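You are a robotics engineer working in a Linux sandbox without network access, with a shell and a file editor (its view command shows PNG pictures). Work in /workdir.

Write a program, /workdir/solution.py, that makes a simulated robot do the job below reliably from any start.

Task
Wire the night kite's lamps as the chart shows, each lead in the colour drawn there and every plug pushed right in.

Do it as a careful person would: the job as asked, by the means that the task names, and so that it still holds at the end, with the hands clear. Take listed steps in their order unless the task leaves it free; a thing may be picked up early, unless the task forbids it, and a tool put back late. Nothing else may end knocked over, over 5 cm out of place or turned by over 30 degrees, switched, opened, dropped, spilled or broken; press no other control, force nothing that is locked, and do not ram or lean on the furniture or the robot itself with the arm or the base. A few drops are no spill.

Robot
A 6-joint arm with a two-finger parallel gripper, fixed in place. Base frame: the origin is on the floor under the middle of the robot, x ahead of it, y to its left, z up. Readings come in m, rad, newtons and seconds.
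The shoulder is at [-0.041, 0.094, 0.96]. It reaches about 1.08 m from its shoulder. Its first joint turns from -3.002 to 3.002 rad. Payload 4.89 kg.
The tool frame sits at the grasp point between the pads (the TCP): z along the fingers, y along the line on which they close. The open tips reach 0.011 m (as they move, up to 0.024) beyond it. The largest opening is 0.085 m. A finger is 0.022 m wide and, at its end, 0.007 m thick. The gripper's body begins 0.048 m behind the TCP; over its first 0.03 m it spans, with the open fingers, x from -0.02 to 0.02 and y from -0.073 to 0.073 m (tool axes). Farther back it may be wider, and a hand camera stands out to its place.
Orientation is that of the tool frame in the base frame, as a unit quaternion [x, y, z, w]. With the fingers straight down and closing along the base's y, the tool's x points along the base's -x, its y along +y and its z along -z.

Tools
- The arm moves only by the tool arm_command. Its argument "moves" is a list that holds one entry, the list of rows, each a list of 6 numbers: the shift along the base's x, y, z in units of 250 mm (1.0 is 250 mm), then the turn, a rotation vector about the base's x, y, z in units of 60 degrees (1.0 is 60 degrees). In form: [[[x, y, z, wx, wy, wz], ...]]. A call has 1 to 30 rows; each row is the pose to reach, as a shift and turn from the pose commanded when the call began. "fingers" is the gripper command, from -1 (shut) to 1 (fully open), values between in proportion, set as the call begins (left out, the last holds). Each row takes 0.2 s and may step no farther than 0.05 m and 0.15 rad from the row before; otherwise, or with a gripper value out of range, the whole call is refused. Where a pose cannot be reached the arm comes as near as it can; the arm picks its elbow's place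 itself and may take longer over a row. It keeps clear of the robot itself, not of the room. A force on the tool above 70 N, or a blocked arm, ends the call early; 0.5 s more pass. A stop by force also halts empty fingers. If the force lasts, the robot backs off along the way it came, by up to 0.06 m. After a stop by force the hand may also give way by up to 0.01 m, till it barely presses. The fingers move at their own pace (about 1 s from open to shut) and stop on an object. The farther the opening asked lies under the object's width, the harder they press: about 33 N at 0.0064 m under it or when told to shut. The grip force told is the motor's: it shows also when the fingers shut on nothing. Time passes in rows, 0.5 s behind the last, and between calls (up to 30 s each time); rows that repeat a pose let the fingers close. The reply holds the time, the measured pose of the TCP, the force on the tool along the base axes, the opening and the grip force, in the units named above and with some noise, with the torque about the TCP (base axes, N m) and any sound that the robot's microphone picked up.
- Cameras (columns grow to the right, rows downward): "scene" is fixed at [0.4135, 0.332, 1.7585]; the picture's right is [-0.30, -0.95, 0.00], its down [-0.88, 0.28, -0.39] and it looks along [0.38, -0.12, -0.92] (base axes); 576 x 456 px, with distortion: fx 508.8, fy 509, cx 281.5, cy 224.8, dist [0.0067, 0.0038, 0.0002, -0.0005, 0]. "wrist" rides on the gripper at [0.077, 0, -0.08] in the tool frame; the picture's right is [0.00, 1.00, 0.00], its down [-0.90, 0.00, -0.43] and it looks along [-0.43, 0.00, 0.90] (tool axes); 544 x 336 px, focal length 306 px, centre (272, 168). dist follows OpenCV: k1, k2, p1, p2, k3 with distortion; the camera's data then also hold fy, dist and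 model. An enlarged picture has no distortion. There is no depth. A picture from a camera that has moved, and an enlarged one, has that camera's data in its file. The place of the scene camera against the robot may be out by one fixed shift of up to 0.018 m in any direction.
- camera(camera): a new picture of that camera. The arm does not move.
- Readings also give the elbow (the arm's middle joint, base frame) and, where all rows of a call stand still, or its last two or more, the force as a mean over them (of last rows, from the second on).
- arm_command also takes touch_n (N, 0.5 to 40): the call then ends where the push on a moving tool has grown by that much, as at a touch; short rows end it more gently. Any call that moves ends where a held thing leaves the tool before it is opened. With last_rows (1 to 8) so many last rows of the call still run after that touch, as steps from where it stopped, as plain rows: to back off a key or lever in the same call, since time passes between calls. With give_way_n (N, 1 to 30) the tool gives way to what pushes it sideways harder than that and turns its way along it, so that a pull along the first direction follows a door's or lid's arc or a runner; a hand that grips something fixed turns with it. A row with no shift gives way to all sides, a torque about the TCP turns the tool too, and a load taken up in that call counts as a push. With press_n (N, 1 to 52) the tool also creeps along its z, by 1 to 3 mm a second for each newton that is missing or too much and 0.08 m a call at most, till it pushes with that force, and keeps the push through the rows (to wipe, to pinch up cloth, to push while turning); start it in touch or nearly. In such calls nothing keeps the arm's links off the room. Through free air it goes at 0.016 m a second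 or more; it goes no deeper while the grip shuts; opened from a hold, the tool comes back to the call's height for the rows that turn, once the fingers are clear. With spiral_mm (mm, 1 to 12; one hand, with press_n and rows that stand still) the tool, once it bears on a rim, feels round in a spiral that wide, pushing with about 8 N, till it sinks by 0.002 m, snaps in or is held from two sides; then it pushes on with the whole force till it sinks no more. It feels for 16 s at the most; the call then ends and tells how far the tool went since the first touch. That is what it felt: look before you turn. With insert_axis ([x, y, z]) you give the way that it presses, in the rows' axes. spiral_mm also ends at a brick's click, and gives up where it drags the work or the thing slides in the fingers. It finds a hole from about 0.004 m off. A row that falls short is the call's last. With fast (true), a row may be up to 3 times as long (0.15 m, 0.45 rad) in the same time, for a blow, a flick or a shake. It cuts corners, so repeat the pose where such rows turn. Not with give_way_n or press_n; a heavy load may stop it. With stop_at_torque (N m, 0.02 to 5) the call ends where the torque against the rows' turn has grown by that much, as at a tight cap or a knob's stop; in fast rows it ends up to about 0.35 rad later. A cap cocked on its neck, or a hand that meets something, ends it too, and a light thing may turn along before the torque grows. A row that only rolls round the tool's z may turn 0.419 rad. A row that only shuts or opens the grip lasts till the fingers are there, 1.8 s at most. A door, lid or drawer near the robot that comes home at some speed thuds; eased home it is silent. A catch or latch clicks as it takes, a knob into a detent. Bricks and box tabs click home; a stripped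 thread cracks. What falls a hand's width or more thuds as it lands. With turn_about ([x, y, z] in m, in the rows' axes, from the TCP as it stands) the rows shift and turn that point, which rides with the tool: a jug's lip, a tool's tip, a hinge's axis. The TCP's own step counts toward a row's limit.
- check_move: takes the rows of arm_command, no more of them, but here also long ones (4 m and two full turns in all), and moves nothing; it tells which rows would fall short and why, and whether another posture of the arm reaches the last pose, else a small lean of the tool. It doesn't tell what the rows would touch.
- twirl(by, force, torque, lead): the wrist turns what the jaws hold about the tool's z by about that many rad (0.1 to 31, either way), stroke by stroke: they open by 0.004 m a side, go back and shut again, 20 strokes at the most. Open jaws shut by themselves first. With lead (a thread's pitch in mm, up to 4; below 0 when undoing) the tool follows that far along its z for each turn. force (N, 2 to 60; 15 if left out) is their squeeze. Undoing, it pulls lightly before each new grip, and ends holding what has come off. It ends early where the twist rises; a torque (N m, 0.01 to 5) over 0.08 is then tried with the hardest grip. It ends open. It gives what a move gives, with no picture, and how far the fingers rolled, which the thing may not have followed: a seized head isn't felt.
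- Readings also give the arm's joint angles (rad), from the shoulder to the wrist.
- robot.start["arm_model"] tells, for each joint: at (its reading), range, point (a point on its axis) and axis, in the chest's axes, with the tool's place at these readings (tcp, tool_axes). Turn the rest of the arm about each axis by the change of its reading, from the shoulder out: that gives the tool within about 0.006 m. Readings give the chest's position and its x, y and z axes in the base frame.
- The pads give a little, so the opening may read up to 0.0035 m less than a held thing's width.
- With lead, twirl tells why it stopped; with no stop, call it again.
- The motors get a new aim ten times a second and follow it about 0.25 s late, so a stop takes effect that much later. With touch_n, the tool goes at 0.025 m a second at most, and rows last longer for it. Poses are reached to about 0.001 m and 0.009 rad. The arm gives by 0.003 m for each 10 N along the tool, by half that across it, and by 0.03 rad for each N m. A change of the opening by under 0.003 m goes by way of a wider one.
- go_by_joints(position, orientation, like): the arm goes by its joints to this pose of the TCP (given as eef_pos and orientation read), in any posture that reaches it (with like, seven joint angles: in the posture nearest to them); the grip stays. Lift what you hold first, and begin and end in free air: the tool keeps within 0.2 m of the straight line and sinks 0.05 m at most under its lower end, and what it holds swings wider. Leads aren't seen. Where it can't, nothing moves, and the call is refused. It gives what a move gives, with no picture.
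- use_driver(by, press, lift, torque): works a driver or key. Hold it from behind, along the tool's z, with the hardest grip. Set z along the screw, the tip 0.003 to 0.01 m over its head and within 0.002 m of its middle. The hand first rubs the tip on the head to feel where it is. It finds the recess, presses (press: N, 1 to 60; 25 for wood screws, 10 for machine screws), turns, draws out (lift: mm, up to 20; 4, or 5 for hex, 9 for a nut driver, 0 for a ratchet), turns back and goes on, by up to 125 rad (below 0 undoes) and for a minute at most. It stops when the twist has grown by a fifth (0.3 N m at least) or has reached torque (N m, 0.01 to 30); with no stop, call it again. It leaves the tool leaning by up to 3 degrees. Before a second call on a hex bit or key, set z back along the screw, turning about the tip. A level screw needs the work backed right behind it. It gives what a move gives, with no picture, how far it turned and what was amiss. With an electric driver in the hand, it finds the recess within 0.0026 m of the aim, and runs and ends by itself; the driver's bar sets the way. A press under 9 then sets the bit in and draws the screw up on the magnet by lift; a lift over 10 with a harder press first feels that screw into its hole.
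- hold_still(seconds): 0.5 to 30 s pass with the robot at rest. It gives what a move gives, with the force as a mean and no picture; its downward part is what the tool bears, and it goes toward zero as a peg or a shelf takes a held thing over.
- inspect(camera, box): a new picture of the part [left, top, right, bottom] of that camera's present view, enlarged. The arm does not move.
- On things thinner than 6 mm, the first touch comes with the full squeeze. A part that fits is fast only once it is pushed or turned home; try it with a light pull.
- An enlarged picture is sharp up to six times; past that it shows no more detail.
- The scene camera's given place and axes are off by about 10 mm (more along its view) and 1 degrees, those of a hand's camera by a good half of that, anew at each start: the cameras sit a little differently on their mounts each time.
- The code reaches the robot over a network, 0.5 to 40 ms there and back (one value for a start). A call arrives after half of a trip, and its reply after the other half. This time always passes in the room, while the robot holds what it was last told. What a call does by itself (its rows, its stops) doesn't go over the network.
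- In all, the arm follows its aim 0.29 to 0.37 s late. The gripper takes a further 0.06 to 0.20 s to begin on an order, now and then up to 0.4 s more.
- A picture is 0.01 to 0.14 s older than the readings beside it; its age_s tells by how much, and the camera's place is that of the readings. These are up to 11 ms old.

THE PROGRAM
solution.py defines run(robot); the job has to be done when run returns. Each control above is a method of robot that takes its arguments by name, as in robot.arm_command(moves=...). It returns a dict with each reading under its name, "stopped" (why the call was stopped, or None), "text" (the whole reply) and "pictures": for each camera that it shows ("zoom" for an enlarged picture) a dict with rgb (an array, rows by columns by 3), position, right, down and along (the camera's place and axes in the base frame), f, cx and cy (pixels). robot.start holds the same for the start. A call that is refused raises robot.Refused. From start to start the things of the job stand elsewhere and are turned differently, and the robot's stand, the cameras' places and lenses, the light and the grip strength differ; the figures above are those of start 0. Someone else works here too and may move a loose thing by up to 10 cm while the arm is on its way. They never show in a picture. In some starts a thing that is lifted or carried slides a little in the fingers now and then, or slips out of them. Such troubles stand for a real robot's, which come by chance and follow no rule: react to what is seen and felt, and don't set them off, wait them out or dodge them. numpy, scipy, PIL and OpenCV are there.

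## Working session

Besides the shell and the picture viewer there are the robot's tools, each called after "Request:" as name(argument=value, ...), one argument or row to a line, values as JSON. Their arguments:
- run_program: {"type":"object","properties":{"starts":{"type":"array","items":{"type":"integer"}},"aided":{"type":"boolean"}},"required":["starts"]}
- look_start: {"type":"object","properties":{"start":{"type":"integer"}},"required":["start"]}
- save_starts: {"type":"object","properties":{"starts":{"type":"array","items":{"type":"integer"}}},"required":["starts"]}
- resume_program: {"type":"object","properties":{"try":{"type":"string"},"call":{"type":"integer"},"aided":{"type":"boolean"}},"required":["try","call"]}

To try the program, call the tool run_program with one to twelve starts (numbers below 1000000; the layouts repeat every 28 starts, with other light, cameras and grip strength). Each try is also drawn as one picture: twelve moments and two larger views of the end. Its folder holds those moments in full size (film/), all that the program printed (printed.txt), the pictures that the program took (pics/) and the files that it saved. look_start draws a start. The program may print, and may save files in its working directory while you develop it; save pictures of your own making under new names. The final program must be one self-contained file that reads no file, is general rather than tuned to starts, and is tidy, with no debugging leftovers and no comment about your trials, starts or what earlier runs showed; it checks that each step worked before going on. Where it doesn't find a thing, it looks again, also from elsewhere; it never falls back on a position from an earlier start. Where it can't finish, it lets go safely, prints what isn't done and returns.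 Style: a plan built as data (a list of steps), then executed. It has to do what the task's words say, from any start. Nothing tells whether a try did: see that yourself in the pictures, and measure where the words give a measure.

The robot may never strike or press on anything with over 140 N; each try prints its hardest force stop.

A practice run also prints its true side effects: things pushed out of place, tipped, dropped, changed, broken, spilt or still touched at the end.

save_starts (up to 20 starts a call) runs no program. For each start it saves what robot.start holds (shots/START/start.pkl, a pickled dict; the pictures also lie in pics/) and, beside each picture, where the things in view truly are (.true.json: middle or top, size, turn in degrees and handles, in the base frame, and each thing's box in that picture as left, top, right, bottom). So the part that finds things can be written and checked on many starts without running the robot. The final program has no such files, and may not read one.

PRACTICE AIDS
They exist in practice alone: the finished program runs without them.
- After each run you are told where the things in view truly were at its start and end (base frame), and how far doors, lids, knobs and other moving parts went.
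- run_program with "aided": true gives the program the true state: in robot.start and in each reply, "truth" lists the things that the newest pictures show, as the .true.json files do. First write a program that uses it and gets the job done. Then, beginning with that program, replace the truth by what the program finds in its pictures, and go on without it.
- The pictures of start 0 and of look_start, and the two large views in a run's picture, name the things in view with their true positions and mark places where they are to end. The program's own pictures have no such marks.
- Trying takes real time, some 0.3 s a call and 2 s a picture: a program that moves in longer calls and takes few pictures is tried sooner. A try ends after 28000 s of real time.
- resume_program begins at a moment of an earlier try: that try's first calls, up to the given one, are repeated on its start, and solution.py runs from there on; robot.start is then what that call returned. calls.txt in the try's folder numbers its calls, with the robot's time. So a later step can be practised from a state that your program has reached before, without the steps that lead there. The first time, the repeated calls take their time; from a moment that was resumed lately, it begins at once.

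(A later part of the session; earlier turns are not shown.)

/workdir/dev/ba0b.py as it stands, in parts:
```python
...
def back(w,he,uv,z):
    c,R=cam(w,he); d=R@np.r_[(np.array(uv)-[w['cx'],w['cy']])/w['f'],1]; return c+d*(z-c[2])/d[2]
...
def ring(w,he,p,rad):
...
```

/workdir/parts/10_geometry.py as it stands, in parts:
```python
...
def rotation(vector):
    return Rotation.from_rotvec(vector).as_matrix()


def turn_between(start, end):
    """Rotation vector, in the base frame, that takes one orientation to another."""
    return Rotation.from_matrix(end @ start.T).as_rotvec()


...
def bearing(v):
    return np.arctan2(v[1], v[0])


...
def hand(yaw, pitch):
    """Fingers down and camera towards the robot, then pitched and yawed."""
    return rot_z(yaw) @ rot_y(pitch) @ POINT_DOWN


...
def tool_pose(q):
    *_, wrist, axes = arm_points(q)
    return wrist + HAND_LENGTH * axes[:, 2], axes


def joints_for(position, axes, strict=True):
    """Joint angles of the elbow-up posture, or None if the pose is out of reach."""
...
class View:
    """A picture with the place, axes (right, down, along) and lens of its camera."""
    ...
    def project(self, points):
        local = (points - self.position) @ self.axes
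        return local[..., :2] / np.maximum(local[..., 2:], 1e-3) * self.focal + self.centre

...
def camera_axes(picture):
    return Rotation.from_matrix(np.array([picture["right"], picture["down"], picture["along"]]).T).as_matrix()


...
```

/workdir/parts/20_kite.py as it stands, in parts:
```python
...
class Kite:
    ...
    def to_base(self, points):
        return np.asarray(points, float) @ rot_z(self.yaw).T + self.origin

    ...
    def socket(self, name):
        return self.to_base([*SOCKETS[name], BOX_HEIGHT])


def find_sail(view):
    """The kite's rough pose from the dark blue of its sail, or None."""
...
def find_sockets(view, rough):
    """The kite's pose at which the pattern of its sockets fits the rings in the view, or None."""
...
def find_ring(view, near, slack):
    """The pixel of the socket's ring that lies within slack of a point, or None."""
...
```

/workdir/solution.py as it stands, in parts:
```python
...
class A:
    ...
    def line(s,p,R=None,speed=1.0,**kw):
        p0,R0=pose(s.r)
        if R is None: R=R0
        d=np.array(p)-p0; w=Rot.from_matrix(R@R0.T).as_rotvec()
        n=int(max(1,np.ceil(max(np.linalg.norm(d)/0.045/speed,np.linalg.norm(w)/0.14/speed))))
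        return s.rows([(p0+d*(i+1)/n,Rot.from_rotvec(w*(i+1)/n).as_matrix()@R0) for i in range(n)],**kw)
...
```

View /workdir/v/a.png

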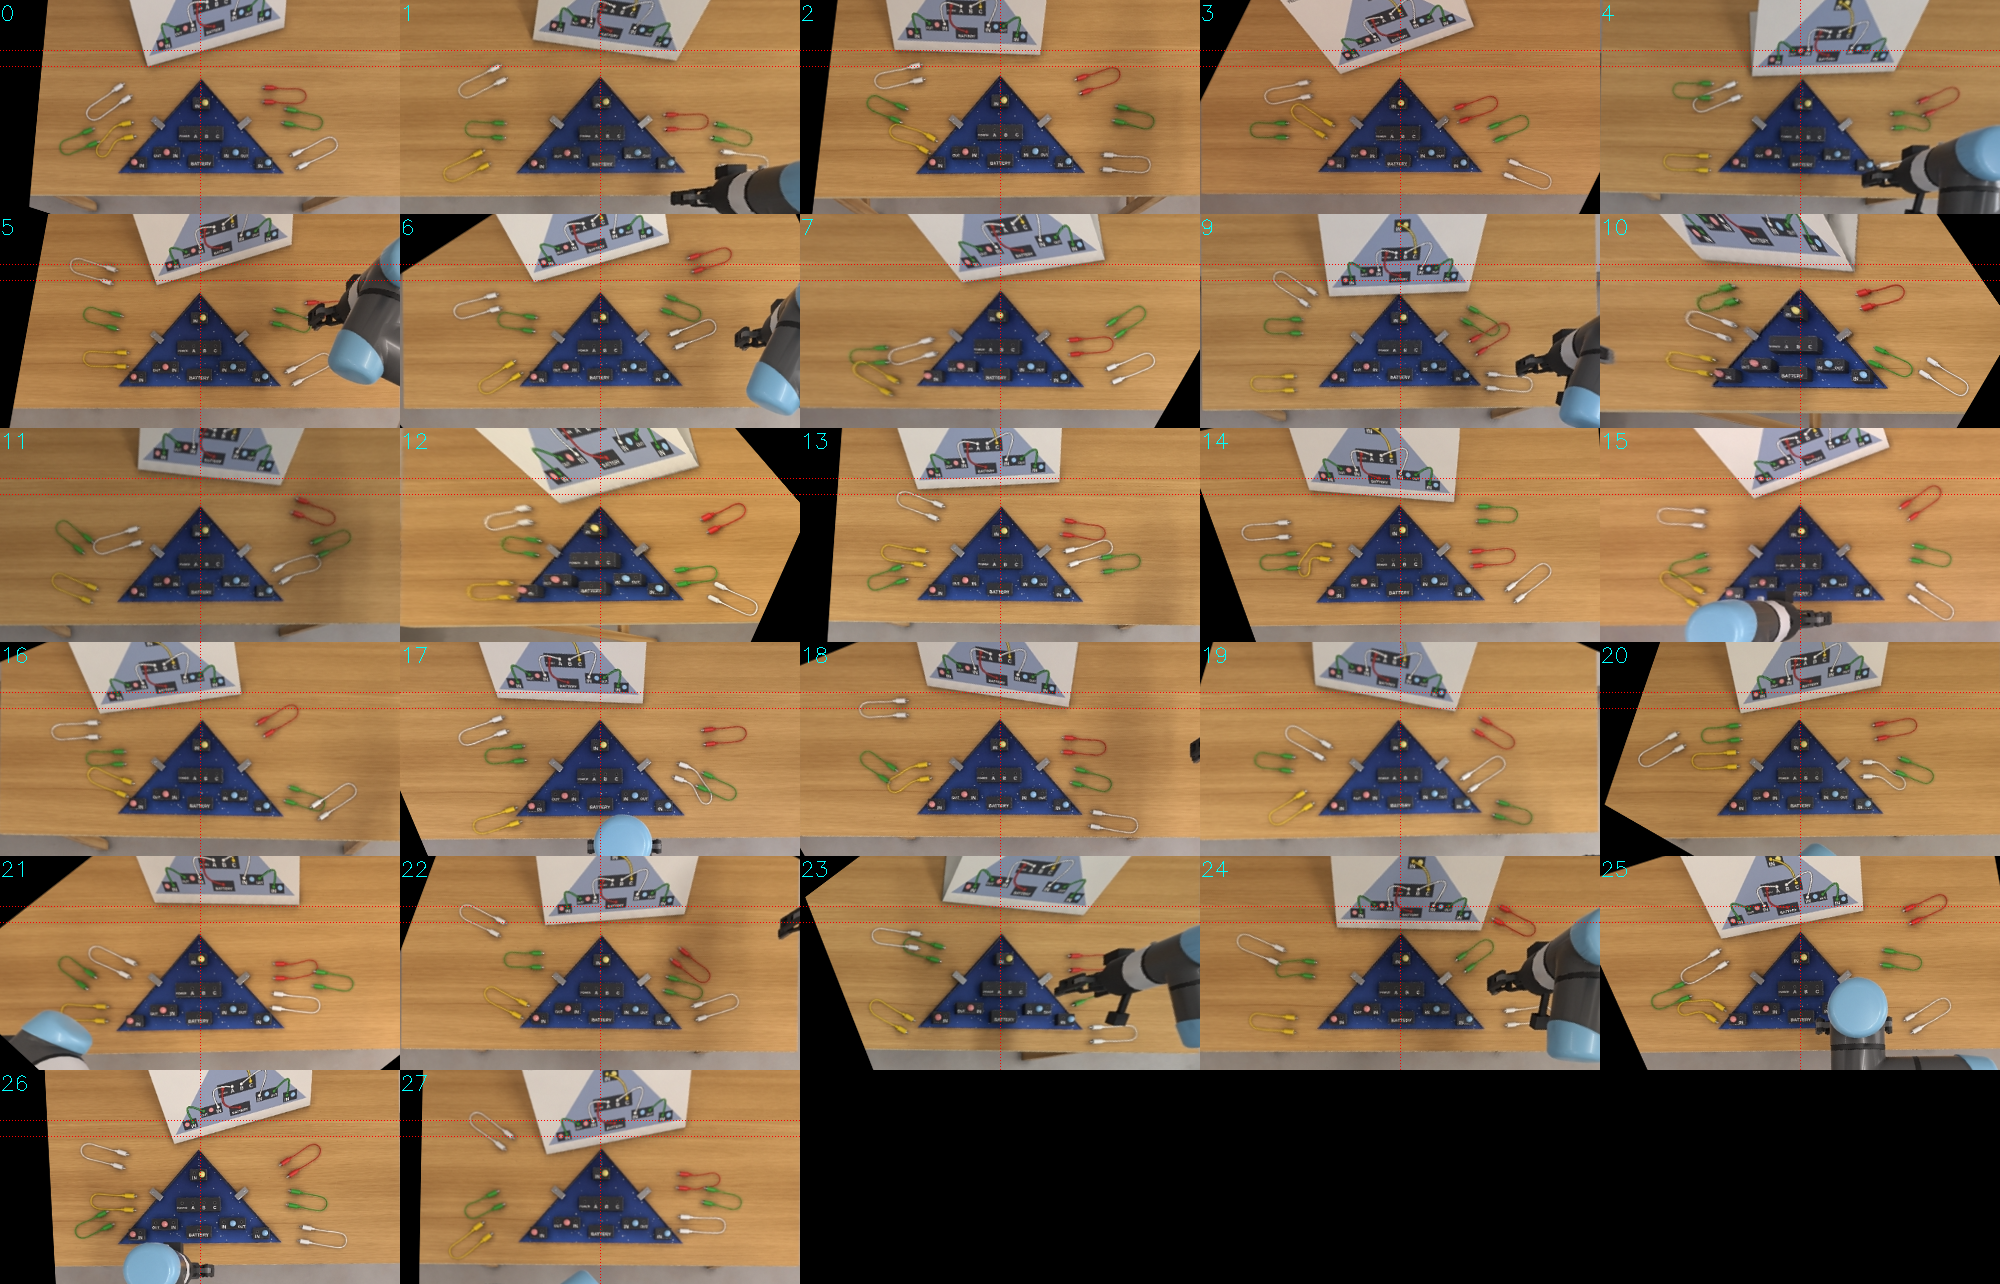

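```bash
cd /workdir
cat > parts/15_hand.py <<'E'


# ---------------------------------------------------------------- the hand's shape (tool frame)

FINGER_TIP, FINGER_HALF_WIDTH, FULL_OPENING = 0.0244, 0.011, 0.085


def finger_tip(opening):
    """How far the fingers reach beyond the TCP; they swing on links."""
    return FINGER_TIP - 0.0571 + np.sqrt(0.0571 ** 2 - (opening / 2 - 0.0053) ** 2)


def block(front, back):
    """Corners of a block between two rectangles, each (x from, x to, y from, y to, z), in mm."""
    return np.array([[[[r[i], r[2 + j], r[4]] for j in (0, 1)] for i in (0, 1)] for r in (front, back)]) / 1000


def finger_blocks(opening):
    y, z = opening * 500, finger_tip(opening) * 1000
    left = [block((-11, 11, y, y + 7.5, z), (-11, 11, y, y + 7.5, z - 38)),
            block((-8, 8, y + 7, y + 12, z - 6), (-8, 8, y + 7, y + 15, z - 34)),
            block((-14, 14, y + 1, y + 16, z - 35), (-14, 14, y + 1, y + 33, z - 47)),
            block((-14, 14, y + 1, y + 34, z - 47), (-20, 20, 0, 69, -72))]
    return left + [corners * [1, -1, 1] for corners in left]


BODY_BLOCKS = [block((-20, 20, -69, 69, -72), (-20, 20, -62, 62, -95)),
               block((-20, 20, -30, 30, -68), (-39, 39, -25, 25, -106)),
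               block((-39, 39, -20, 20, -106), (-40, 40, -20, 20, -200)),
               block((-30, 30, -32, 32, -106), (-30, 30, -32, 32, -200)),
               block((-56, -32, -20, 20, -86), (-56, -32, -20, 20, -129)),
               block((72, 91, -17, 17, -86), (63, 100, -17, 17, -108)),
               block((63, 100, -17, 17, -108), (30, 80, -8, 8, -130))]


def skin(corners, spacing):
    """Points all over the faces of a block."""
    counts = [int(np.linalg.norm(np.diff(corners, axis=k), axis=-1).max() / spacing) + 2 for k in range(3)]
    shares = np.stack(np.meshgrid(*[np.linspace(0, 1, n) for n in counts], indexing="ij"), -1).reshape(-1, 3)
    shares = shares[((shares == 0) | (shares == 1)).any(1)]
    weights = [np.stack([1 - shares[:, k], shares[:, k]], 1) for k in range(3)]
    return np.einsum("ni,nj,nk,ijkd->nd", *weights, corners)


def finger_points(opening):
    blocks = finger_blocks(opening)
    return np.vstack([skin(b, spacing) for b, spacing in zip(blocks, [0.003, 0.004, 0.006, 0.008] * 2)])


BODY_POINTS = np.vstack([skin(corners, 0.009) for corners in BODY_BLOCKS])
E
cat > parts/50_arm.py <<'E'


# ---------------------------------------------------------------- moving the arm

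ROW_SHIFT, ROW_TURN, ROW_SECONDS, ROWS_PER_CALL = 0.045, 0.135, 0.2, 30


def straight(start, end):
    """A leg, that is the pose as a function of progress, along a straight line."""
    turn = turn_between(start[1], end[1])
    return lambda s: (start[0] + s * (end[0] - start[0]), rotation(s * turn) @ start[1])


def swept(start, end, on_line):
    """A leg on which the hand turns as the joints allow; the TCP keeps to a line or swings with them."""
    first, last = joints_for(*start, strict=False), joints_for(*end, strict=False)
    slip = start[0] - tool_pose(first)[0]

    def pose(s):
        position, axes = tool_pose(first + s * (last - first))
        return start[0] + s * (end[0] - start[0]) if on_line else position + (1 - s) * slip, axes
    return pose


def rows_along(leg, pace=1.0, smooth=False):
    """Poses along a leg, each within one row's step of the one before."""
    marks = np.linspace(0, 1, 41)
    poses = [leg(s) for s in marks]
    steps = [max(np.linalg.norm(b[0] - a[0]) / ROW_SHIFT, np.linalg.norm(turn_between(a[1], b[1])) / ROW_TURN, 1e-6)
             for a, b in zip(poses, poses[1:])]
    travelled = np.r_[0, np.cumsum(steps)]
    count = int(np.ceil(travelled[-1] / pace * (1.6 if smooth else 1) + (3 if smooth else 0)))
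    shares = np.arange(1, count + 1) / count
    if smooth:
        shares = (1 - np.cos(np.pi * shares)) / 2
    return [leg(s) for s in np.interp(shares * travelled[-1], travelled, marks)]


class Arm:
    """Sends rows, and keeps track of the commanded pose and of what was heard."""

    def __init__(self, robot):
        self.robot, self.reading = robot, robot.start
        self.aim = self.pose
        self.heard = []

    @property
    def pose(self):
        return np.array(self.reading["eef_pos"]), Rotation.from_quat(self.reading["orientation"]).as_matrix()

    @property
    def opening(self):
        return self.reading["gripper_width"]

    @property
    def force(self):
        return np.array(self.reading.get("mean force", self.reading["contact_force"]))

    def follow(self, poses, opening=None, **options):
        """Runs through the poses; returns why the arm stopped early, or None."""
        if opening is not None:
            options["fingers"] = float(np.clip(2 * opening / FULL_OPENING - 1, -1, 1))
        for first in range(0, len(poses), ROWS_PER_CALL):
            part = poses[first:first + ROWS_PER_CALL]
            rows = [[*((position - self.aim[0]) / 0.25).tolist(), *(turn_between(self.aim[1], axes) / np.radians(60)).tolist()]
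                    for position, axes in part]
            self.reading = self.robot.arm_command(moves=[rows], **options)
            self.heard.append(str(self.reading.get("heard", "")))
            self.update_aim(part[-1], bool(self.reading["stopped"]) or "press_n" in options)
            if self.reading["stopped"]:
                return self.reading["stopped"]
        return None

    def update_aim(self, wanted, lost_track):
        """Blends in the measured pose, so that a lasting offset is made up for by the next move."""
        position, axes = self.pose
        share = 1.0 if lost_track or np.linalg.norm(position - wanted[0]) > 0.006 else 0.6
        self.aim = (wanted[0] + share * (position - wanted[0]), rotation(share * turn_between(wanted[1], axes)) @ wanted[1])

    def line_to(self, position, axes=None, pace=1.0, smooth=False, rest=0, **options):
        end = (np.asarray(position, float), self.aim[1] if axes is None else axes)
        return self.follow(rows_along(straight(self.aim, end), pace, smooth) + [end] * rest, **options)

    def set_opening(self, opening):
        return self.follow([self.aim] * 2, opening)
E
cat > parts/55_eyes.py <<'E'


# ---------------------------------------------------------------- the hand's camera

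def looking_at(target, distance, yaw, slant):
    """The tool pose whose camera sees the target from that far, slanting from straight down."""
    axes = hand(yaw, np.arcsin(0.43) - slant)
    return target - axes @ (CAMERA_AT + distance * CAMERA_AXES[:, 2]), axes


@dataclass
class Shot:
    picture: dict
    tcp: np.ndarray
    opening: float


class Eyes:
    """Takes pictures with the hand's camera and learns how that camera sits on its mount."""

    def __init__(self, robot, arm):
        self.robot, self.arm = robot, arm
        self.mount_error = np.zeros(6)

    def shoot(self, box=None):
        if box is None:
            picture = self.robot.camera(camera="wrist")["pictures"]["wrist"]
        else:
            picture = self.robot.inspect(camera="wrist", box=[int(edge) for edge in box])["pictures"]["zoom"]
        return Shot(picture, self.arm.pose[0], self.arm.opening)

    def placed(self, shot, mount_error):
        """Place and axes of the camera, and axes of the tool, when the shot was taken."""
        given = camera_axes(shot.picture)
        tool = given @ CAMERA_AXES.T
        return shot.tcp + tool @ (CAMERA_AT + mount_error[:3]), given @ rotation(mount_error[3:]), tool

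    def view(self, shot):
        position, axes, tool = self.placed(shot, self.mount_error)
        view = View(shot.picture, position, axes)
        view.tool = shot.tcp, tool
        for corners in finger_blocks(shot.opening):
            outline = view.project(shot.tcp + corners.reshape(-1, 3) @ tool.T)
            cv2.fillConvexPoly(view.hidden, cv2.convexHull(np.int32(np.clip(outline, -9999, 9999))), 1)
        view.hidden = cv2.dilate(view.hidden, np.ones((int(view.focal[0] / 120) * 2 + 1,) * 2))
        return view

    def look(self, at=None, span=None):
        """The whole view, or an enlarged one that shows span metres of the picture's height round a point."""
        if at is None:
            return self.view(self.shoot())
        whole = self.robot.start["pictures"]["wrist"]
        position, axes = self.arm.pose
        local = ((at - position) @ axes - CAMERA_AT - self.mount_error[:3]) @ CAMERA_AXES
        size = np.array(whole["rgb"].shape[1::-1])
        half = size / 2 * np.clip(whole["f"] * span / local[2] / size[1], 1 / 6, 1)
        middle = np.clip(local[:2] / local[2] * whole["f"] + [whole["cx"], whole["cy"]], half, size - half)
        return self.view(self.shoot([*(middle - half), *(middle + half)]))

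    def calibrate(self, shots, kite):
        """Fits the camera's mount and the kite's pose to the sockets' rings; returns the kite, or None."""
        for slack in (0.012, 0.004, 0.002):
            views = [self.view(shot) for shot in shots]
            seen = [(k, name, find_ring(view, kite.socket(name), slack)) for k, view in enumerate(views) for name in SOCKETS]
            seen = [ring for ring in seen if ring[2] is not None]
            if len(seen) < 5 * len(shots):
                return None

            def misfit(values):
                trial = Kite(values[6:9], values[9])
                for view, shot in zip(views, shots):
                    view.position, view.axes, _ = self.placed(shot, values[:6])
                errors = [views[k].project(trial.socket(name)) - pixel for k, name, pixel in seen]
                return np.r_[np.concatenate(errors), values[:6] * 20]

            fit = least_squares(misfit, np.r_[self.mount_error, kite.origin, kite.yaw], loss="cauchy", f_scale=0.5, x_scale=0.001)
            self.mount_error, kite = fit.x[:6], Kite(fit.x[6:9], fit.x[9])
        return kite if np.median(np.abs(fit.fun)) < 0.4 else None
E
cat > dev/build.sh <<'E'
#!/bin/bash
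cd /workdir; cat parts/*.py "$@" > solution.py; python3 -m py_compile solution.py && wc -l solution.py
E
chmod +x dev/build.sh
cat > dev/collect.py <<'E'

import pickle
def run(robot):
    arm=Arm(robot); eyes=Eyes(robot,arm); out={}
    def go(pose,**k):
        if joints_for(*pose) is None: print('unreach'); return False
        arm.follow(rows_along(swept(arm.aim,pose,False))+[pose]*2,**k); return True
    go((np.array([0.45,-0.25,1.1]),hand(0,0)))
    p=robot.camera(camera='scene')['pictures']['scene']; out['scene']=p
    k=find_sail(View(p,p['position'],camera_axes(p)))
    go(looking_at(k.to_base([0.0,0,0.02]),0.33,0,np.radians(10)))
    shots=[eyes.shoot()]; v=eyes.view(shots[0]); k=find_sail(v); k=find_sockets(v,k)
    for d,yaw,sl in [(0.26,70,25),(0.24,0,45),(0.26,-70,25),(0.2,0,10)]:
        if go(looking_at(k.to_base([-0.03,0,0.02]),d,np.radians(yaw),np.radians(sl))): shots.append(eyes.shoot())
    k=eyes.calibrate(shots,k); out['cal']=[vars(s) for s in shots]; out['kite']=(k.origin,k.yaw); out['mount']=eyes.mount_error
    print(np.round(k.origin,4),round(k.yaw,4),np.round(eyes.mount_error*1000,1))
    out['survey']=[]; out['close']=[]
    for y in (0.3,0,-0.3):
        for sl in (10,15,20,25,30,35):
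            pose=looking_at(k.to_base([0.05,y,0]),0.5,0,np.radians(sl))
            if joints_for(*pose) is not None: break
        go(pose)
        out['survey'].append([vars(eyes.shoot(b)) for b in (None,[136,0,408,168],[136,168,408,336])])
    for x,y in ((0.05,-0.25),(-0.07,-0.29),(-0.06,0.28),(0.1,0.28)):
        pair=[]
        for yaw in (-35,35):
            t=k.to_base([x,y,0])
            for sl in range(20,60,5):
                pose=looking_at(t,0.24,bearing(t)+np.radians(yaw),np.radians(sl))
                if joints_for(*pose) is not None: break
            if go(pose): pair.append(vars(eyes.shoot([136,70,408,238])))
        out['close'].append(pair)
    pickle.dump(out,open('data.pkl','wb'))
E
dev/build.sh dev/collect.py
```

```text
505 solution.py
```

Request:
run_program(
  starts=[0,9,11,15,16,23,25],
  aided=true,
)

```text
start 0: the program ran to its end; ended at 62 s after 40 calls; force stops 0; side effects: none; picture: runs/012_start0/film.png
truly, at the start (base frame, m): red lead middle [0.894, 0.061, 0.742]; red plug middle [0.875, 0.13, 0.746], turned 138.0 degrees; red plug middle [0.917, 0.129, 0.746], turned 75.0 degrees; yellow lead middle [0.754, 0.607, 0.742]; yellow plug middle [0.769, 0.544, 0.746], turned 19.0 degrees; yellow plug middle [0.81, 0.551, 0.746], turned -178.0 degrees; white lead middle [0.739, -0.027, 0.742]; white plug middle [0.686, 0.032, 0.746], turned -169.0 degrees; white plug middle [0.724, 0.05, 0.746], turned 67.0 degrees; white lead middle [0.858, 0.628, 0.742]; white plug middle [0.883, 0.553, 0.746], turned 73.0 degrees; white plug middle [0.918, 0.576, 0.746], turned -162.0 degrees; green lead middle [0.819, 0.006, 0.742]; green plug middle [0.81, 0.072, 0.746], turned 150.0 degrees; green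 plug middle [0.851, 0.064, 0.746], turned 14.0 degrees; green lead middle [0.745, 0.717, 0.742]
truly, at the end (base frame, m): red lead middle [0.894, 0.061, 0.742]; red plug middle [0.875, 0.13, 0.746], turned 138.0 degrees; red plug middle [0.917, 0.129, 0.746], turned 75.0 degrees; yellow lead middle [0.754, 0.607, 0.742]; yellow plug middle [0.769, 0.544, 0.746], turned 19.0 degrees; yellow plug middle [0.81, 0.551, 0.746], turned -178.0 degrees; white lead middle [0.739, -0.027, 0.742]; white plug middle [0.686, 0.032, 0.746], turned -169.0 degrees; white plug middle [0.724, 0.05, 0.746], turned 67.0 degrees; white lead middle [0.858, 0.628, 0.742]; white plug middle [0.883, 0.553, 0.746], turned 73.0 degrees; white plug middle [0.918, 0.576, 0.746], turned -162.0 degrees; green lead middle [0.819, 0.006, 0.742]; green plug middle [0.81, 0.072, 0.746], turned 150.0 degrees; green plug middle [0.851, 0.064, 0.746], turned 14.0 degrees; green lead middle [0.745, 0.717, 0.742]
[0.7808 0.3301 0.7397] 0.0014 [-4.8  1.8  4.2  0.6 -6.3 -7.1]

start 9: the program ran to its end; ended at 59 s after 40 calls; force stops 0; side effects: none; picture: runs/012_start9/film.png
truly, at the start (base frame, m): red lead middle [0.67, -0.015, 0.744]; red plug middle [0.616, 0.034, 0.746], turned 33.0 degrees; red plug middle [0.655, 0.055, 0.747], turned 12.0 degrees; yellow lead middle [0.527, 0.686, 0.742]; yellow plug middle [0.505, 0.612, 0.746], turned 15.0 degrees; yellow plug middle [0.547, 0.612, 0.746], turned 161.0 degrees; white lead middle [0.518, -0.072, 0.742]; white plug middle [0.505, 0.006, 0.746], turned 159.0 degrees; white plug middle [0.547, 0.001, 0.746], turned 35.0 degrees; white lead middle [0.83, 0.616, 0.742]; white plug middle [0.769, 0.566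, 0.746], turned 4.0 degrees; white plug middle [0.803, 0.542, 0.746], turned 129.0 degrees; green lead middle [0.693, 0.011, 0.742]; green plug middle [0.706, 0.077, 0.746], turned 119.0 degrees; green plug middle [0.742, 0.056, 0.746], turned -1.0 degrees; green lead middle [0.7, 0.654, 0.742]
truly, at the end (base frame, m): red lead middle [0.67, -0.015, 0.744]; red plug middle [0.616, 0.034, 0.746], turned 33.0 degrees; red plug middle [0.655, 0.055, 0.747], turned 12.0 degrees; yellow lead middle [0.527, 0.686, 0.742]; yellow plug middle [0.505, 0.612, 0.746], turned 15.0 degrees; yellow plug middle [0.547, 0.612, 0.746], turned 161.0 degrees; white lead middle [0.518, -0.072, 0.742]; white plug middle [0.505, 0.006, 0.746], turned 159.0 degrees; white plug middle [0.547, 0.001, 0.746], turned 35.0 degrees; white lead middle [0.83, 0.616, 0.742]; white plug middle [0.769, 0.566, 0.746], turned 4.0 degrees; white plug middle [0.803, 0.542, 0.746], turned 129.0 degrees; green lead middle [0.693, 0.011, 0.742]; green plug middle [0.706, 0.077, 0.746], turned 119.0 degrees; green plug middle [0.742, 0.056, 0.746], turned -1.0 degrees; green lead middle [0.7, 0.654, 0.742]
[0.6312 0.2801 0.7399] 0.0019 [  8.1  -2.6  -9.5 -11.3   5.7   0.6]

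start 11: the program ran to its end; ended at 58 s after 40 calls; force stops 0; side effects: none; picture: runs/012_start11/film.png
truly, at the start (base frame, m): red lead middle [0.764, -0.126, 0.742]; red plug middle [0.767, -0.054, 0.746], turned 120.0 degrees; red plug middle [0.807, -0.068, 0.746], turned 70.0 degrees; yellow lead middle [0.568, 0.624, 0.742]; yellow plug middle [0.519, 0.565, 0.746], turned -8.0 degrees; yellow plug middle [0.558, 0.549, 0.746], turned 138.0 degrees; white lead middle [0.621, -0.076, 0.742]; white plug middle [0.574, -0.016, 0.746], turned -161.0 degrees; white plug middle [0.611, 0.005, 0.746], turned 48.0 degrees; white lead middle [0.685, 0.496, 0.742]; white plug middle [0.685, 0.418, 0.746], turned 52.0 degrees; white plug middle [0.725, 0.428, 0.746], turned -180.0 degrees; green lead middle [0.695, -0.177, 0.742]; green plug middle [0.652, -0.127, 0.746], turned -165.0 degrees; green plug middle [0.69, -0.111, 0.746], turned 45.0 degrees; green lead middle [0.724, 0.622, 0.742]
truly, at the end (base frame, m): red lead middle [0.764, -0.126, 0.742]; red plug middle [0.767, -0.054, 0.746], turned 120.0 degrees; red plug middle [0.807, -0.068, 0.746], turned 70.0 degrees; yellow lead middle [0.568, 0.624, 0.742]; yellow plug middle [0.519, 0.565, 0.746], turned -8.0 degrees; yellow plug middle [0.558, 0.549, 0.746], turned 138.0 degrees; white lead middle [0.621, -0.076, 0.742]; white plug middle [0.611, 0.005, 0.746], turned 48.0 degrees; white lead middle [0.685, 0.496, 0.742]; white plug middle [0.685, 0.418, 0.746], turned 52.0 degrees; white plug middle [0.725, 0.428, 0.746], turned -180.0 degrees; green lead middle [0.695, -0.177, 0.742]; green plug middle [0.652, -0.127, 0.746], turned -165.0 degrees; green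 plug middle [0.69, -0.111, 0.746], turned 45.0 degrees; green lead middle [0.724, 0.622, 0.742]; green plug middle [0.668, 0.586, 0.746], turned -18.0 degrees
[0.631  0.2299 0.74  ] -0.0005 [-6.4  2.5 -2.8  9.6  1.6 -5.4]

start 15: the program ran to its end; ended at 60 s after 40 calls; force stops 0; side effects: none; picture: runs/012_start15/film.png
truly, at the start (base frame, m): red lead middle [0.865, -0.094, 0.742]; red plug middle [0.808, -0.049, 0.746], turned 175.0 degrees; red plug middle [0.842, -0.025, 0.746], turned 125.0 degrees; yellow lead middle [0.62, 0.643, 0.743]; yellow plug middle [0.563, 0.591, 0.746], turned 148.0 degrees; yellow plug middle [0.6, 0.571, 0.746], turned 149.0 degrees; white lead middle [0.543, -0.119, 0.742]; white plug middle [0.568, -0.045, 0.746], turned 130.0 degrees; white plug middle [0.603, -0.068, 0.746], turned 6.0 degrees; white lead middle [0.816, 0.646, 0.742]; white plug middle [0.788, 0.572, 0.746], turned 35.0 degrees; white plug middle [0.83, 0.568, 0.746], turned 159.0 degrees; green lead middle [0.686, -0.123, 0.742]; green plug middle [0.679, -0.056, 0.746], turned 148.0 degrees; green plug middle [0.72, -0.065, 0.746], turned 12.0 degrees; green lead middle [0.664, 0.624, 0.744]
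truly, at the end (base frame, m): red lead middle [0.865, -0.094, 0.742]; red plug middle [0.808, -0.049, 0.746], turned 175.0 degrees; red plug middle [0.842, -0.025, 0.746], turned 125.0 degrees; yellow lead middle [0.62, 0.643, 0.743]; yellow plug middle [0.563, 0.591, 0.746], turned 148.0 degrees; yellow plug middle [0.6, 0.571, 0.746], turned 149.0 degrees; white lead middle [0.543, -0.119, 0.742]; white plug middle [0.568, -0.045, 0.746], turned 130.0 degrees; white plug middle [0.603, -0.068, 0.746], turned 6.0 degrees; white lead middle [0.816, 0.646, 0.742]; white plug middle [0.788, 0.572, 0.746], turned 35.0 degrees; white plug middle [0.83, 0.568, 0.746], turned 159.0 degrees; green lead middle [0.686, -0.123, 0.742]; green plug middle [0.679, -0.056, 0.746], turned 148.0 degrees; green plug middle [0.72, -0.065, 0.746], turned 12.0 degrees; green lead middle [0.664, 0.624, 0.744]
[0.6809 0.2802 0.7394] -0.0001 [-2.2  3.   8.5 -7.9  2.7 -4.3]

start 16: the program ran to its end; ended at 60 s after 40 calls; force stops 0; side effects: none; picture: runs/012_start16/film.png
truly, at the start (base frame, m): red lead middle [0.862, 0.035, 0.742]; red plug middle [0.808, 0.083, 0.746], turned 172.0 degrees; red plug middle [0.844, 0.105, 0.746], turned 122.0 degrees; yellow lead middle [0.667, 0.574, 0.742]; yellow plug middle [0.621, 0.514, 0.746], turned -6.0 degrees; yellow plug middle [0.66, 0.497, 0.746], turned 140.0 degrees; white lead middle [0.629, -0.134, 0.742]; white plug middle [0.568, -0.084, 0.746], turned -164.0 degrees; white plug middle [0.603, -0.06, 0.747], turned -96.0 degrees; white lead middle [0.804, 0.677, 0.742]; white plug middle [0.788, 0.6, 0.746], turned 43.0 degrees; white plug middle [0.83, 0.602, 0.746], turned 168.0 degrees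; green lead middle [0.609, -0.051, 0.742]; green plug middle [0.606, 0.016, 0.746], turned 134.0 degrees; green plug middle [0.646, 0.005, 0.746], turned 34.0 degrees; green lead middle [0.726, 0.587, 0.742]
truly, at the end (base frame, m): red lead middle [0.862, 0.035, 0.742]; red plug middle [0.808, 0.083, 0.746], turned 172.0 degrees; red plug middle [0.844, 0.105, 0.746], turned 122.0 degrees; yellow lead middle [0.667, 0.574, 0.742]; yellow plug middle [0.621, 0.514, 0.746], turned -6.0 degrees; yellow plug middle [0.66, 0.497, 0.746], turned 140.0 degrees; white lead middle [0.629, -0.134, 0.742]; white plug middle [0.568, -0.084, 0.746], turned -164.0 degrees; white plug middle [0.603, -0.06, 0.747], turned -96.0 degrees; white lead middle [0.804, 0.677, 0.742]; white plug middle [0.788, 0.6, 0.746], turned 43.0 degrees; white plug middle [0.83, 0.602, 0.746], turned 168.0 degrees; green lead middle [0.609, -0.051, 0.742]; green plug middle [0.606, 0.016, 0.746], turned 134.0 degrees; green plug middle [0.646, 0.005, 0.746], turned 34.0 degrees; green lead middle [0.726, 0.587, 0.742]
[0.681  0.2798 0.74  ] 0.0006 [ 1.9  1.5  2.6  2.3  1.2 -5.2]

start 23: the program ran to its end; ended at 60 s after 40 calls; force stops 0; side effects: none; picture: runs/012_start23/film.png
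truly, at the start (base frame, m): red lead middle [0.715, -0.006, 0.742]; red plug middle [0.69, 0.062, 0.746], turned 143.0 degrees; red plug middle [0.732, 0.064, 0.746], turned 93.0 degrees; yellow lead middle [0.561, 0.628, 0.742]; yellow plug middle [0.506, 0.574, 0.746], turned -15.0 degrees; yellow plug middle [0.543, 0.554, 0.746], turned 131.0 degrees; white lead middle [0.505, -0.08, 0.742]; white plug middle [0.48, -0.005, 0.746], turned 168.0 degrees; white plug middle [0.522, -0.003, 0.746], turned 44.0 degrees; white lead middle [0.78, 0.617, 0.742]; white plug middle [0.749, 0.545, 0.747], turned -78.0 degrees; white plug middle [0.79, 0.538, 0.746], turned 153.0 degrees; green lead middle [0.637, 0.001, 0.742]; green plug middle [0.593, 0.051, 0.746], turned -176.0 degrees; green plug middle [0.631, 0.068, 0.746], turned 48.0 degrees; green lead middle [0.752, 0.536, 0.742]
truly, at the end (base frame, m): yellow lead middle [0.561, 0.628, 0.742]; yellow plug middle [0.506, 0.574, 0.746], turned -15.0 degrees; yellow plug middle [0.543, 0.554, 0.746], turned 131.0 degrees; white plug middle [0.48, -0.005, 0.746], turned 168.0 degrees; white plug middle [0.522, -0.003, 0.746], turned 44.0 degrees; white lead middle [0.78, 0.617, 0.742]; white plug middle [0.749, 0.545, 0.747], turned -78.0 degrees; white plug middle [0.79, 0.538, 0.746], turned 153.0 degrees; green plug middle [0.593, 0.051, 0.746], turned -176.0 degrees; green plug middle [0.631, 0.068, 0.746], turned 48.0 degrees; green lead middle [0.752, 0.536, 0.742]; green plug middle [0.714, 0.481, 0.746], turned 16.0 degrees; green plug middle [0.755, 0.47, 0.746], turned 133.0 degrees; wiring chart middle [0.966, 0.241, 0.873], turned -95.0 degrees
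[0.6308 0.2801 0.74  ] -0.0034 [-1.7  1.6 -1.2  2.1  4.1 -6.7]

start 25: the program ran to its end; ended at 59 s after 40 calls; force stops 0; side effects: none; picture: runs/012_start25/film.png
truly, at the start (base frame, m): red lead middle [0.918, -0.107, 0.742]; red plug middle [0.87, -0.054, 0.746], turned 165.0 degrees; red plug middle [0.908, -0.036, 0.746], turned 115.0 degrees; yellow lead middle [0.631, 0.596, 0.742]; yellow plug middle [0.595, 0.541, 0.746], turned -27.0 degrees; yellow plug middle [0.629, 0.517, 0.746], turned 134.0 degrees; white lead middle [0.613, -0.111, 0.742]; white plug middle [0.556, -0.056, 0.746], turned -165.0 degrees; white plug middle [0.593, -0.035, 0.746], turned 71.0 degrees; white lead middle [0.732, 0.585, 0.742]; white plug middle [0.75, 0.508, 0.746], turned 43.0 degrees; white plug middle [0.786, 0.529, 0.746], turned -157.0 degrees; green lead middle [0.754, -0.036, 0.742]; green plug middle [0.744, 0.03, 0.746], turned 151.0 degrees; green plug middle [0.785, 0.023, 0.746], turned 15.0 degrees; green lead middle [0.652, 0.685, 0.742]
truly, at the end (base frame, m): red lead middle [0.918, -0.107, 0.742]; red plug middle [0.87, -0.054, 0.746], turned 165.0 degrees; red plug middle [0.908, -0.036, 0.746], turned 115.0 degrees; yellow lead middle [0.631, 0.596, 0.742]; yellow plug middle [0.595, 0.541, 0.746], turned -27.0 degrees; yellow plug middle [0.629, 0.517, 0.746], turned 134.0 degrees; white lead middle [0.613, -0.111, 0.742]; white plug middle [0.556, -0.056, 0.746], turned -165.0 degrees; white plug middle [0.593, -0.035, 0.746], turned 71.0 degrees; white lead middle [0.732, 0.585, 0.742]; white plug middle [0.75, 0.508, 0.746], turned 43.0 degrees; white plug middle [0.786, 0.529, 0.746], turned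 -157.0 degrees; green lead middle [0.754, -0.036, 0.742]; green plug middle [0.744, 0.03, 0.746], turned 151.0 degrees; green plug middle [0.785, 0.023, 0.746], turned 15.0 degrees; green lead middle [0.652, 0.685, 0.742]
[0.6809 0.2799 0.74  ] -0.0014 [ 1.6  4.4 -1.4  4.3  0.2  4.7]
```

```bash
cd /workdir && ls -la . parts dev runs | head -120
```

```text
.:
total 68
drwxr-xr-x 10 agent agent  4096 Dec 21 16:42 .
drwxr-xr-x 22 root  root   4096 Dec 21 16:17 ..
drwxr-xr-x  2 agent agent  4096 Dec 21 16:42 __pycache__
drwxr-xr-x  2 agent agent  4096 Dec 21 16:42 dev
drwxr-xr-x  2 agent agent  4096 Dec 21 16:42 parts
drwxr-xr-x  2 agent agent  4096 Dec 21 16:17 pics
drwxr-xr-x 18 agent agent  4096 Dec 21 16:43 runs
drwxr-xr-x 30 agent agent  4096 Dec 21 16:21 shots
-rw-r--r--  1 agent agent 22354 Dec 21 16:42 solution.py
drwxr-xr-x  3 agent agent  4096 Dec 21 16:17 start0
drwxr-xr-x  2 agent agent  4096 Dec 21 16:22 v

dev:
total 60
drwxr-xr-x  2 agent agent 4096 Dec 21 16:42 .
drwxr-xr-x 10 agent agent 4096 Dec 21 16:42 ..
-rw-r--r--  1 agent agent 3583 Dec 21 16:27 ba0.py
-rw-r--r--  1 agent agent 3759 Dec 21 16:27 ba0b.py
-rw-r--r--  1 agent agent 1072 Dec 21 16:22 base0.py
-rwxr-xr-x  1 agent agent  115 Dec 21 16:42 build.sh
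-rw-r--r--  1 agent agent  680 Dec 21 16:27 cal0.pkl
-rw-r--r--  1 agent agent  680 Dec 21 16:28 cal0b.pkl
-rw-r--r--  1 agent agent 1795 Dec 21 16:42 collect.py
-rw-r--r--  1 agent agent 5979 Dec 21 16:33 k0.py
-rw-r--r--  1 agent agent 2212 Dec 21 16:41 kites.pkl
-rw-r--r--  1 agent agent  500 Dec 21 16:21 mont.py
-rw-r--r--  1 agent agent 1011 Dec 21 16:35 t1.py
-rw-r--r--  1 agent agent  855 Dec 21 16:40 t2.py

parts:
total 36
drwxr-xr-x  2 agent agent 4096 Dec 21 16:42 .
drwxr-xr-x 10 agent agent 4096 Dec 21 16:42 ..
-rw-r--r--  1 agent agent 6053 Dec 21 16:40 10_geometry.py
-rw-r--r--  1 agent agent 2310 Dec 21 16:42 15_hand.py
-rw-r--r--  1 agent agent 4697 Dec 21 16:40 20_kite.py
-rw-r--r--  1 agent agent 3780 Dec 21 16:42 50_arm.py
-rw-r--r--  1 agent agent 3719 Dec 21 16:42 55_eyes.py

runs:
total 72
drwxr-xr-x 18 agent agent 4096 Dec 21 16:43 .
drwxr-xr-x 10 agent agent 4096 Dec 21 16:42 ..
drwxr-xr-x  4 agent agent 4096 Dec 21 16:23 003_start0
drwxr-xr-x  4 agent agent 4096 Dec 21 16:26 004_start0
drwxr-xr-x  4 agent agent 4096 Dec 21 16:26 005_start0
drwxr-xr-x  4 agent agent 4096 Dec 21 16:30 006_start0
drwxr-xr-x  4 agent agent 4096 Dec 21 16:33 007_start0
drwxr-xr-x  4 agent agent 4096 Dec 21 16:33 008_start0
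drwxr-xr-x  4 agent agent 4096 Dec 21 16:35 009_start0
drwxr-xr-x  4 agent agent 4096 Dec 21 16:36 010_start0
drwxr-xr-x  4 agent agent 4096 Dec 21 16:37 011_start0
drwxr-xr-x  4 agent agent 4096 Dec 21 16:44 012_start0
drwxr-xr-x  4 agent agent 4096 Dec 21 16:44 012_start11
drwxr-xr-x  4 agent agent 4096 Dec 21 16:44 012_start15
drwxr-xr-x  4 agent agent 4096 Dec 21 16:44 012_start16
drwxr-xr-x  4 agent agent 4096 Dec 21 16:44 012_start23
drwxr-xr-x  4 agent agent 4096 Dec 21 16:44 012_start25
drwxr-xr-x  4 agent agent 4096 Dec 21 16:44 012_start9
```

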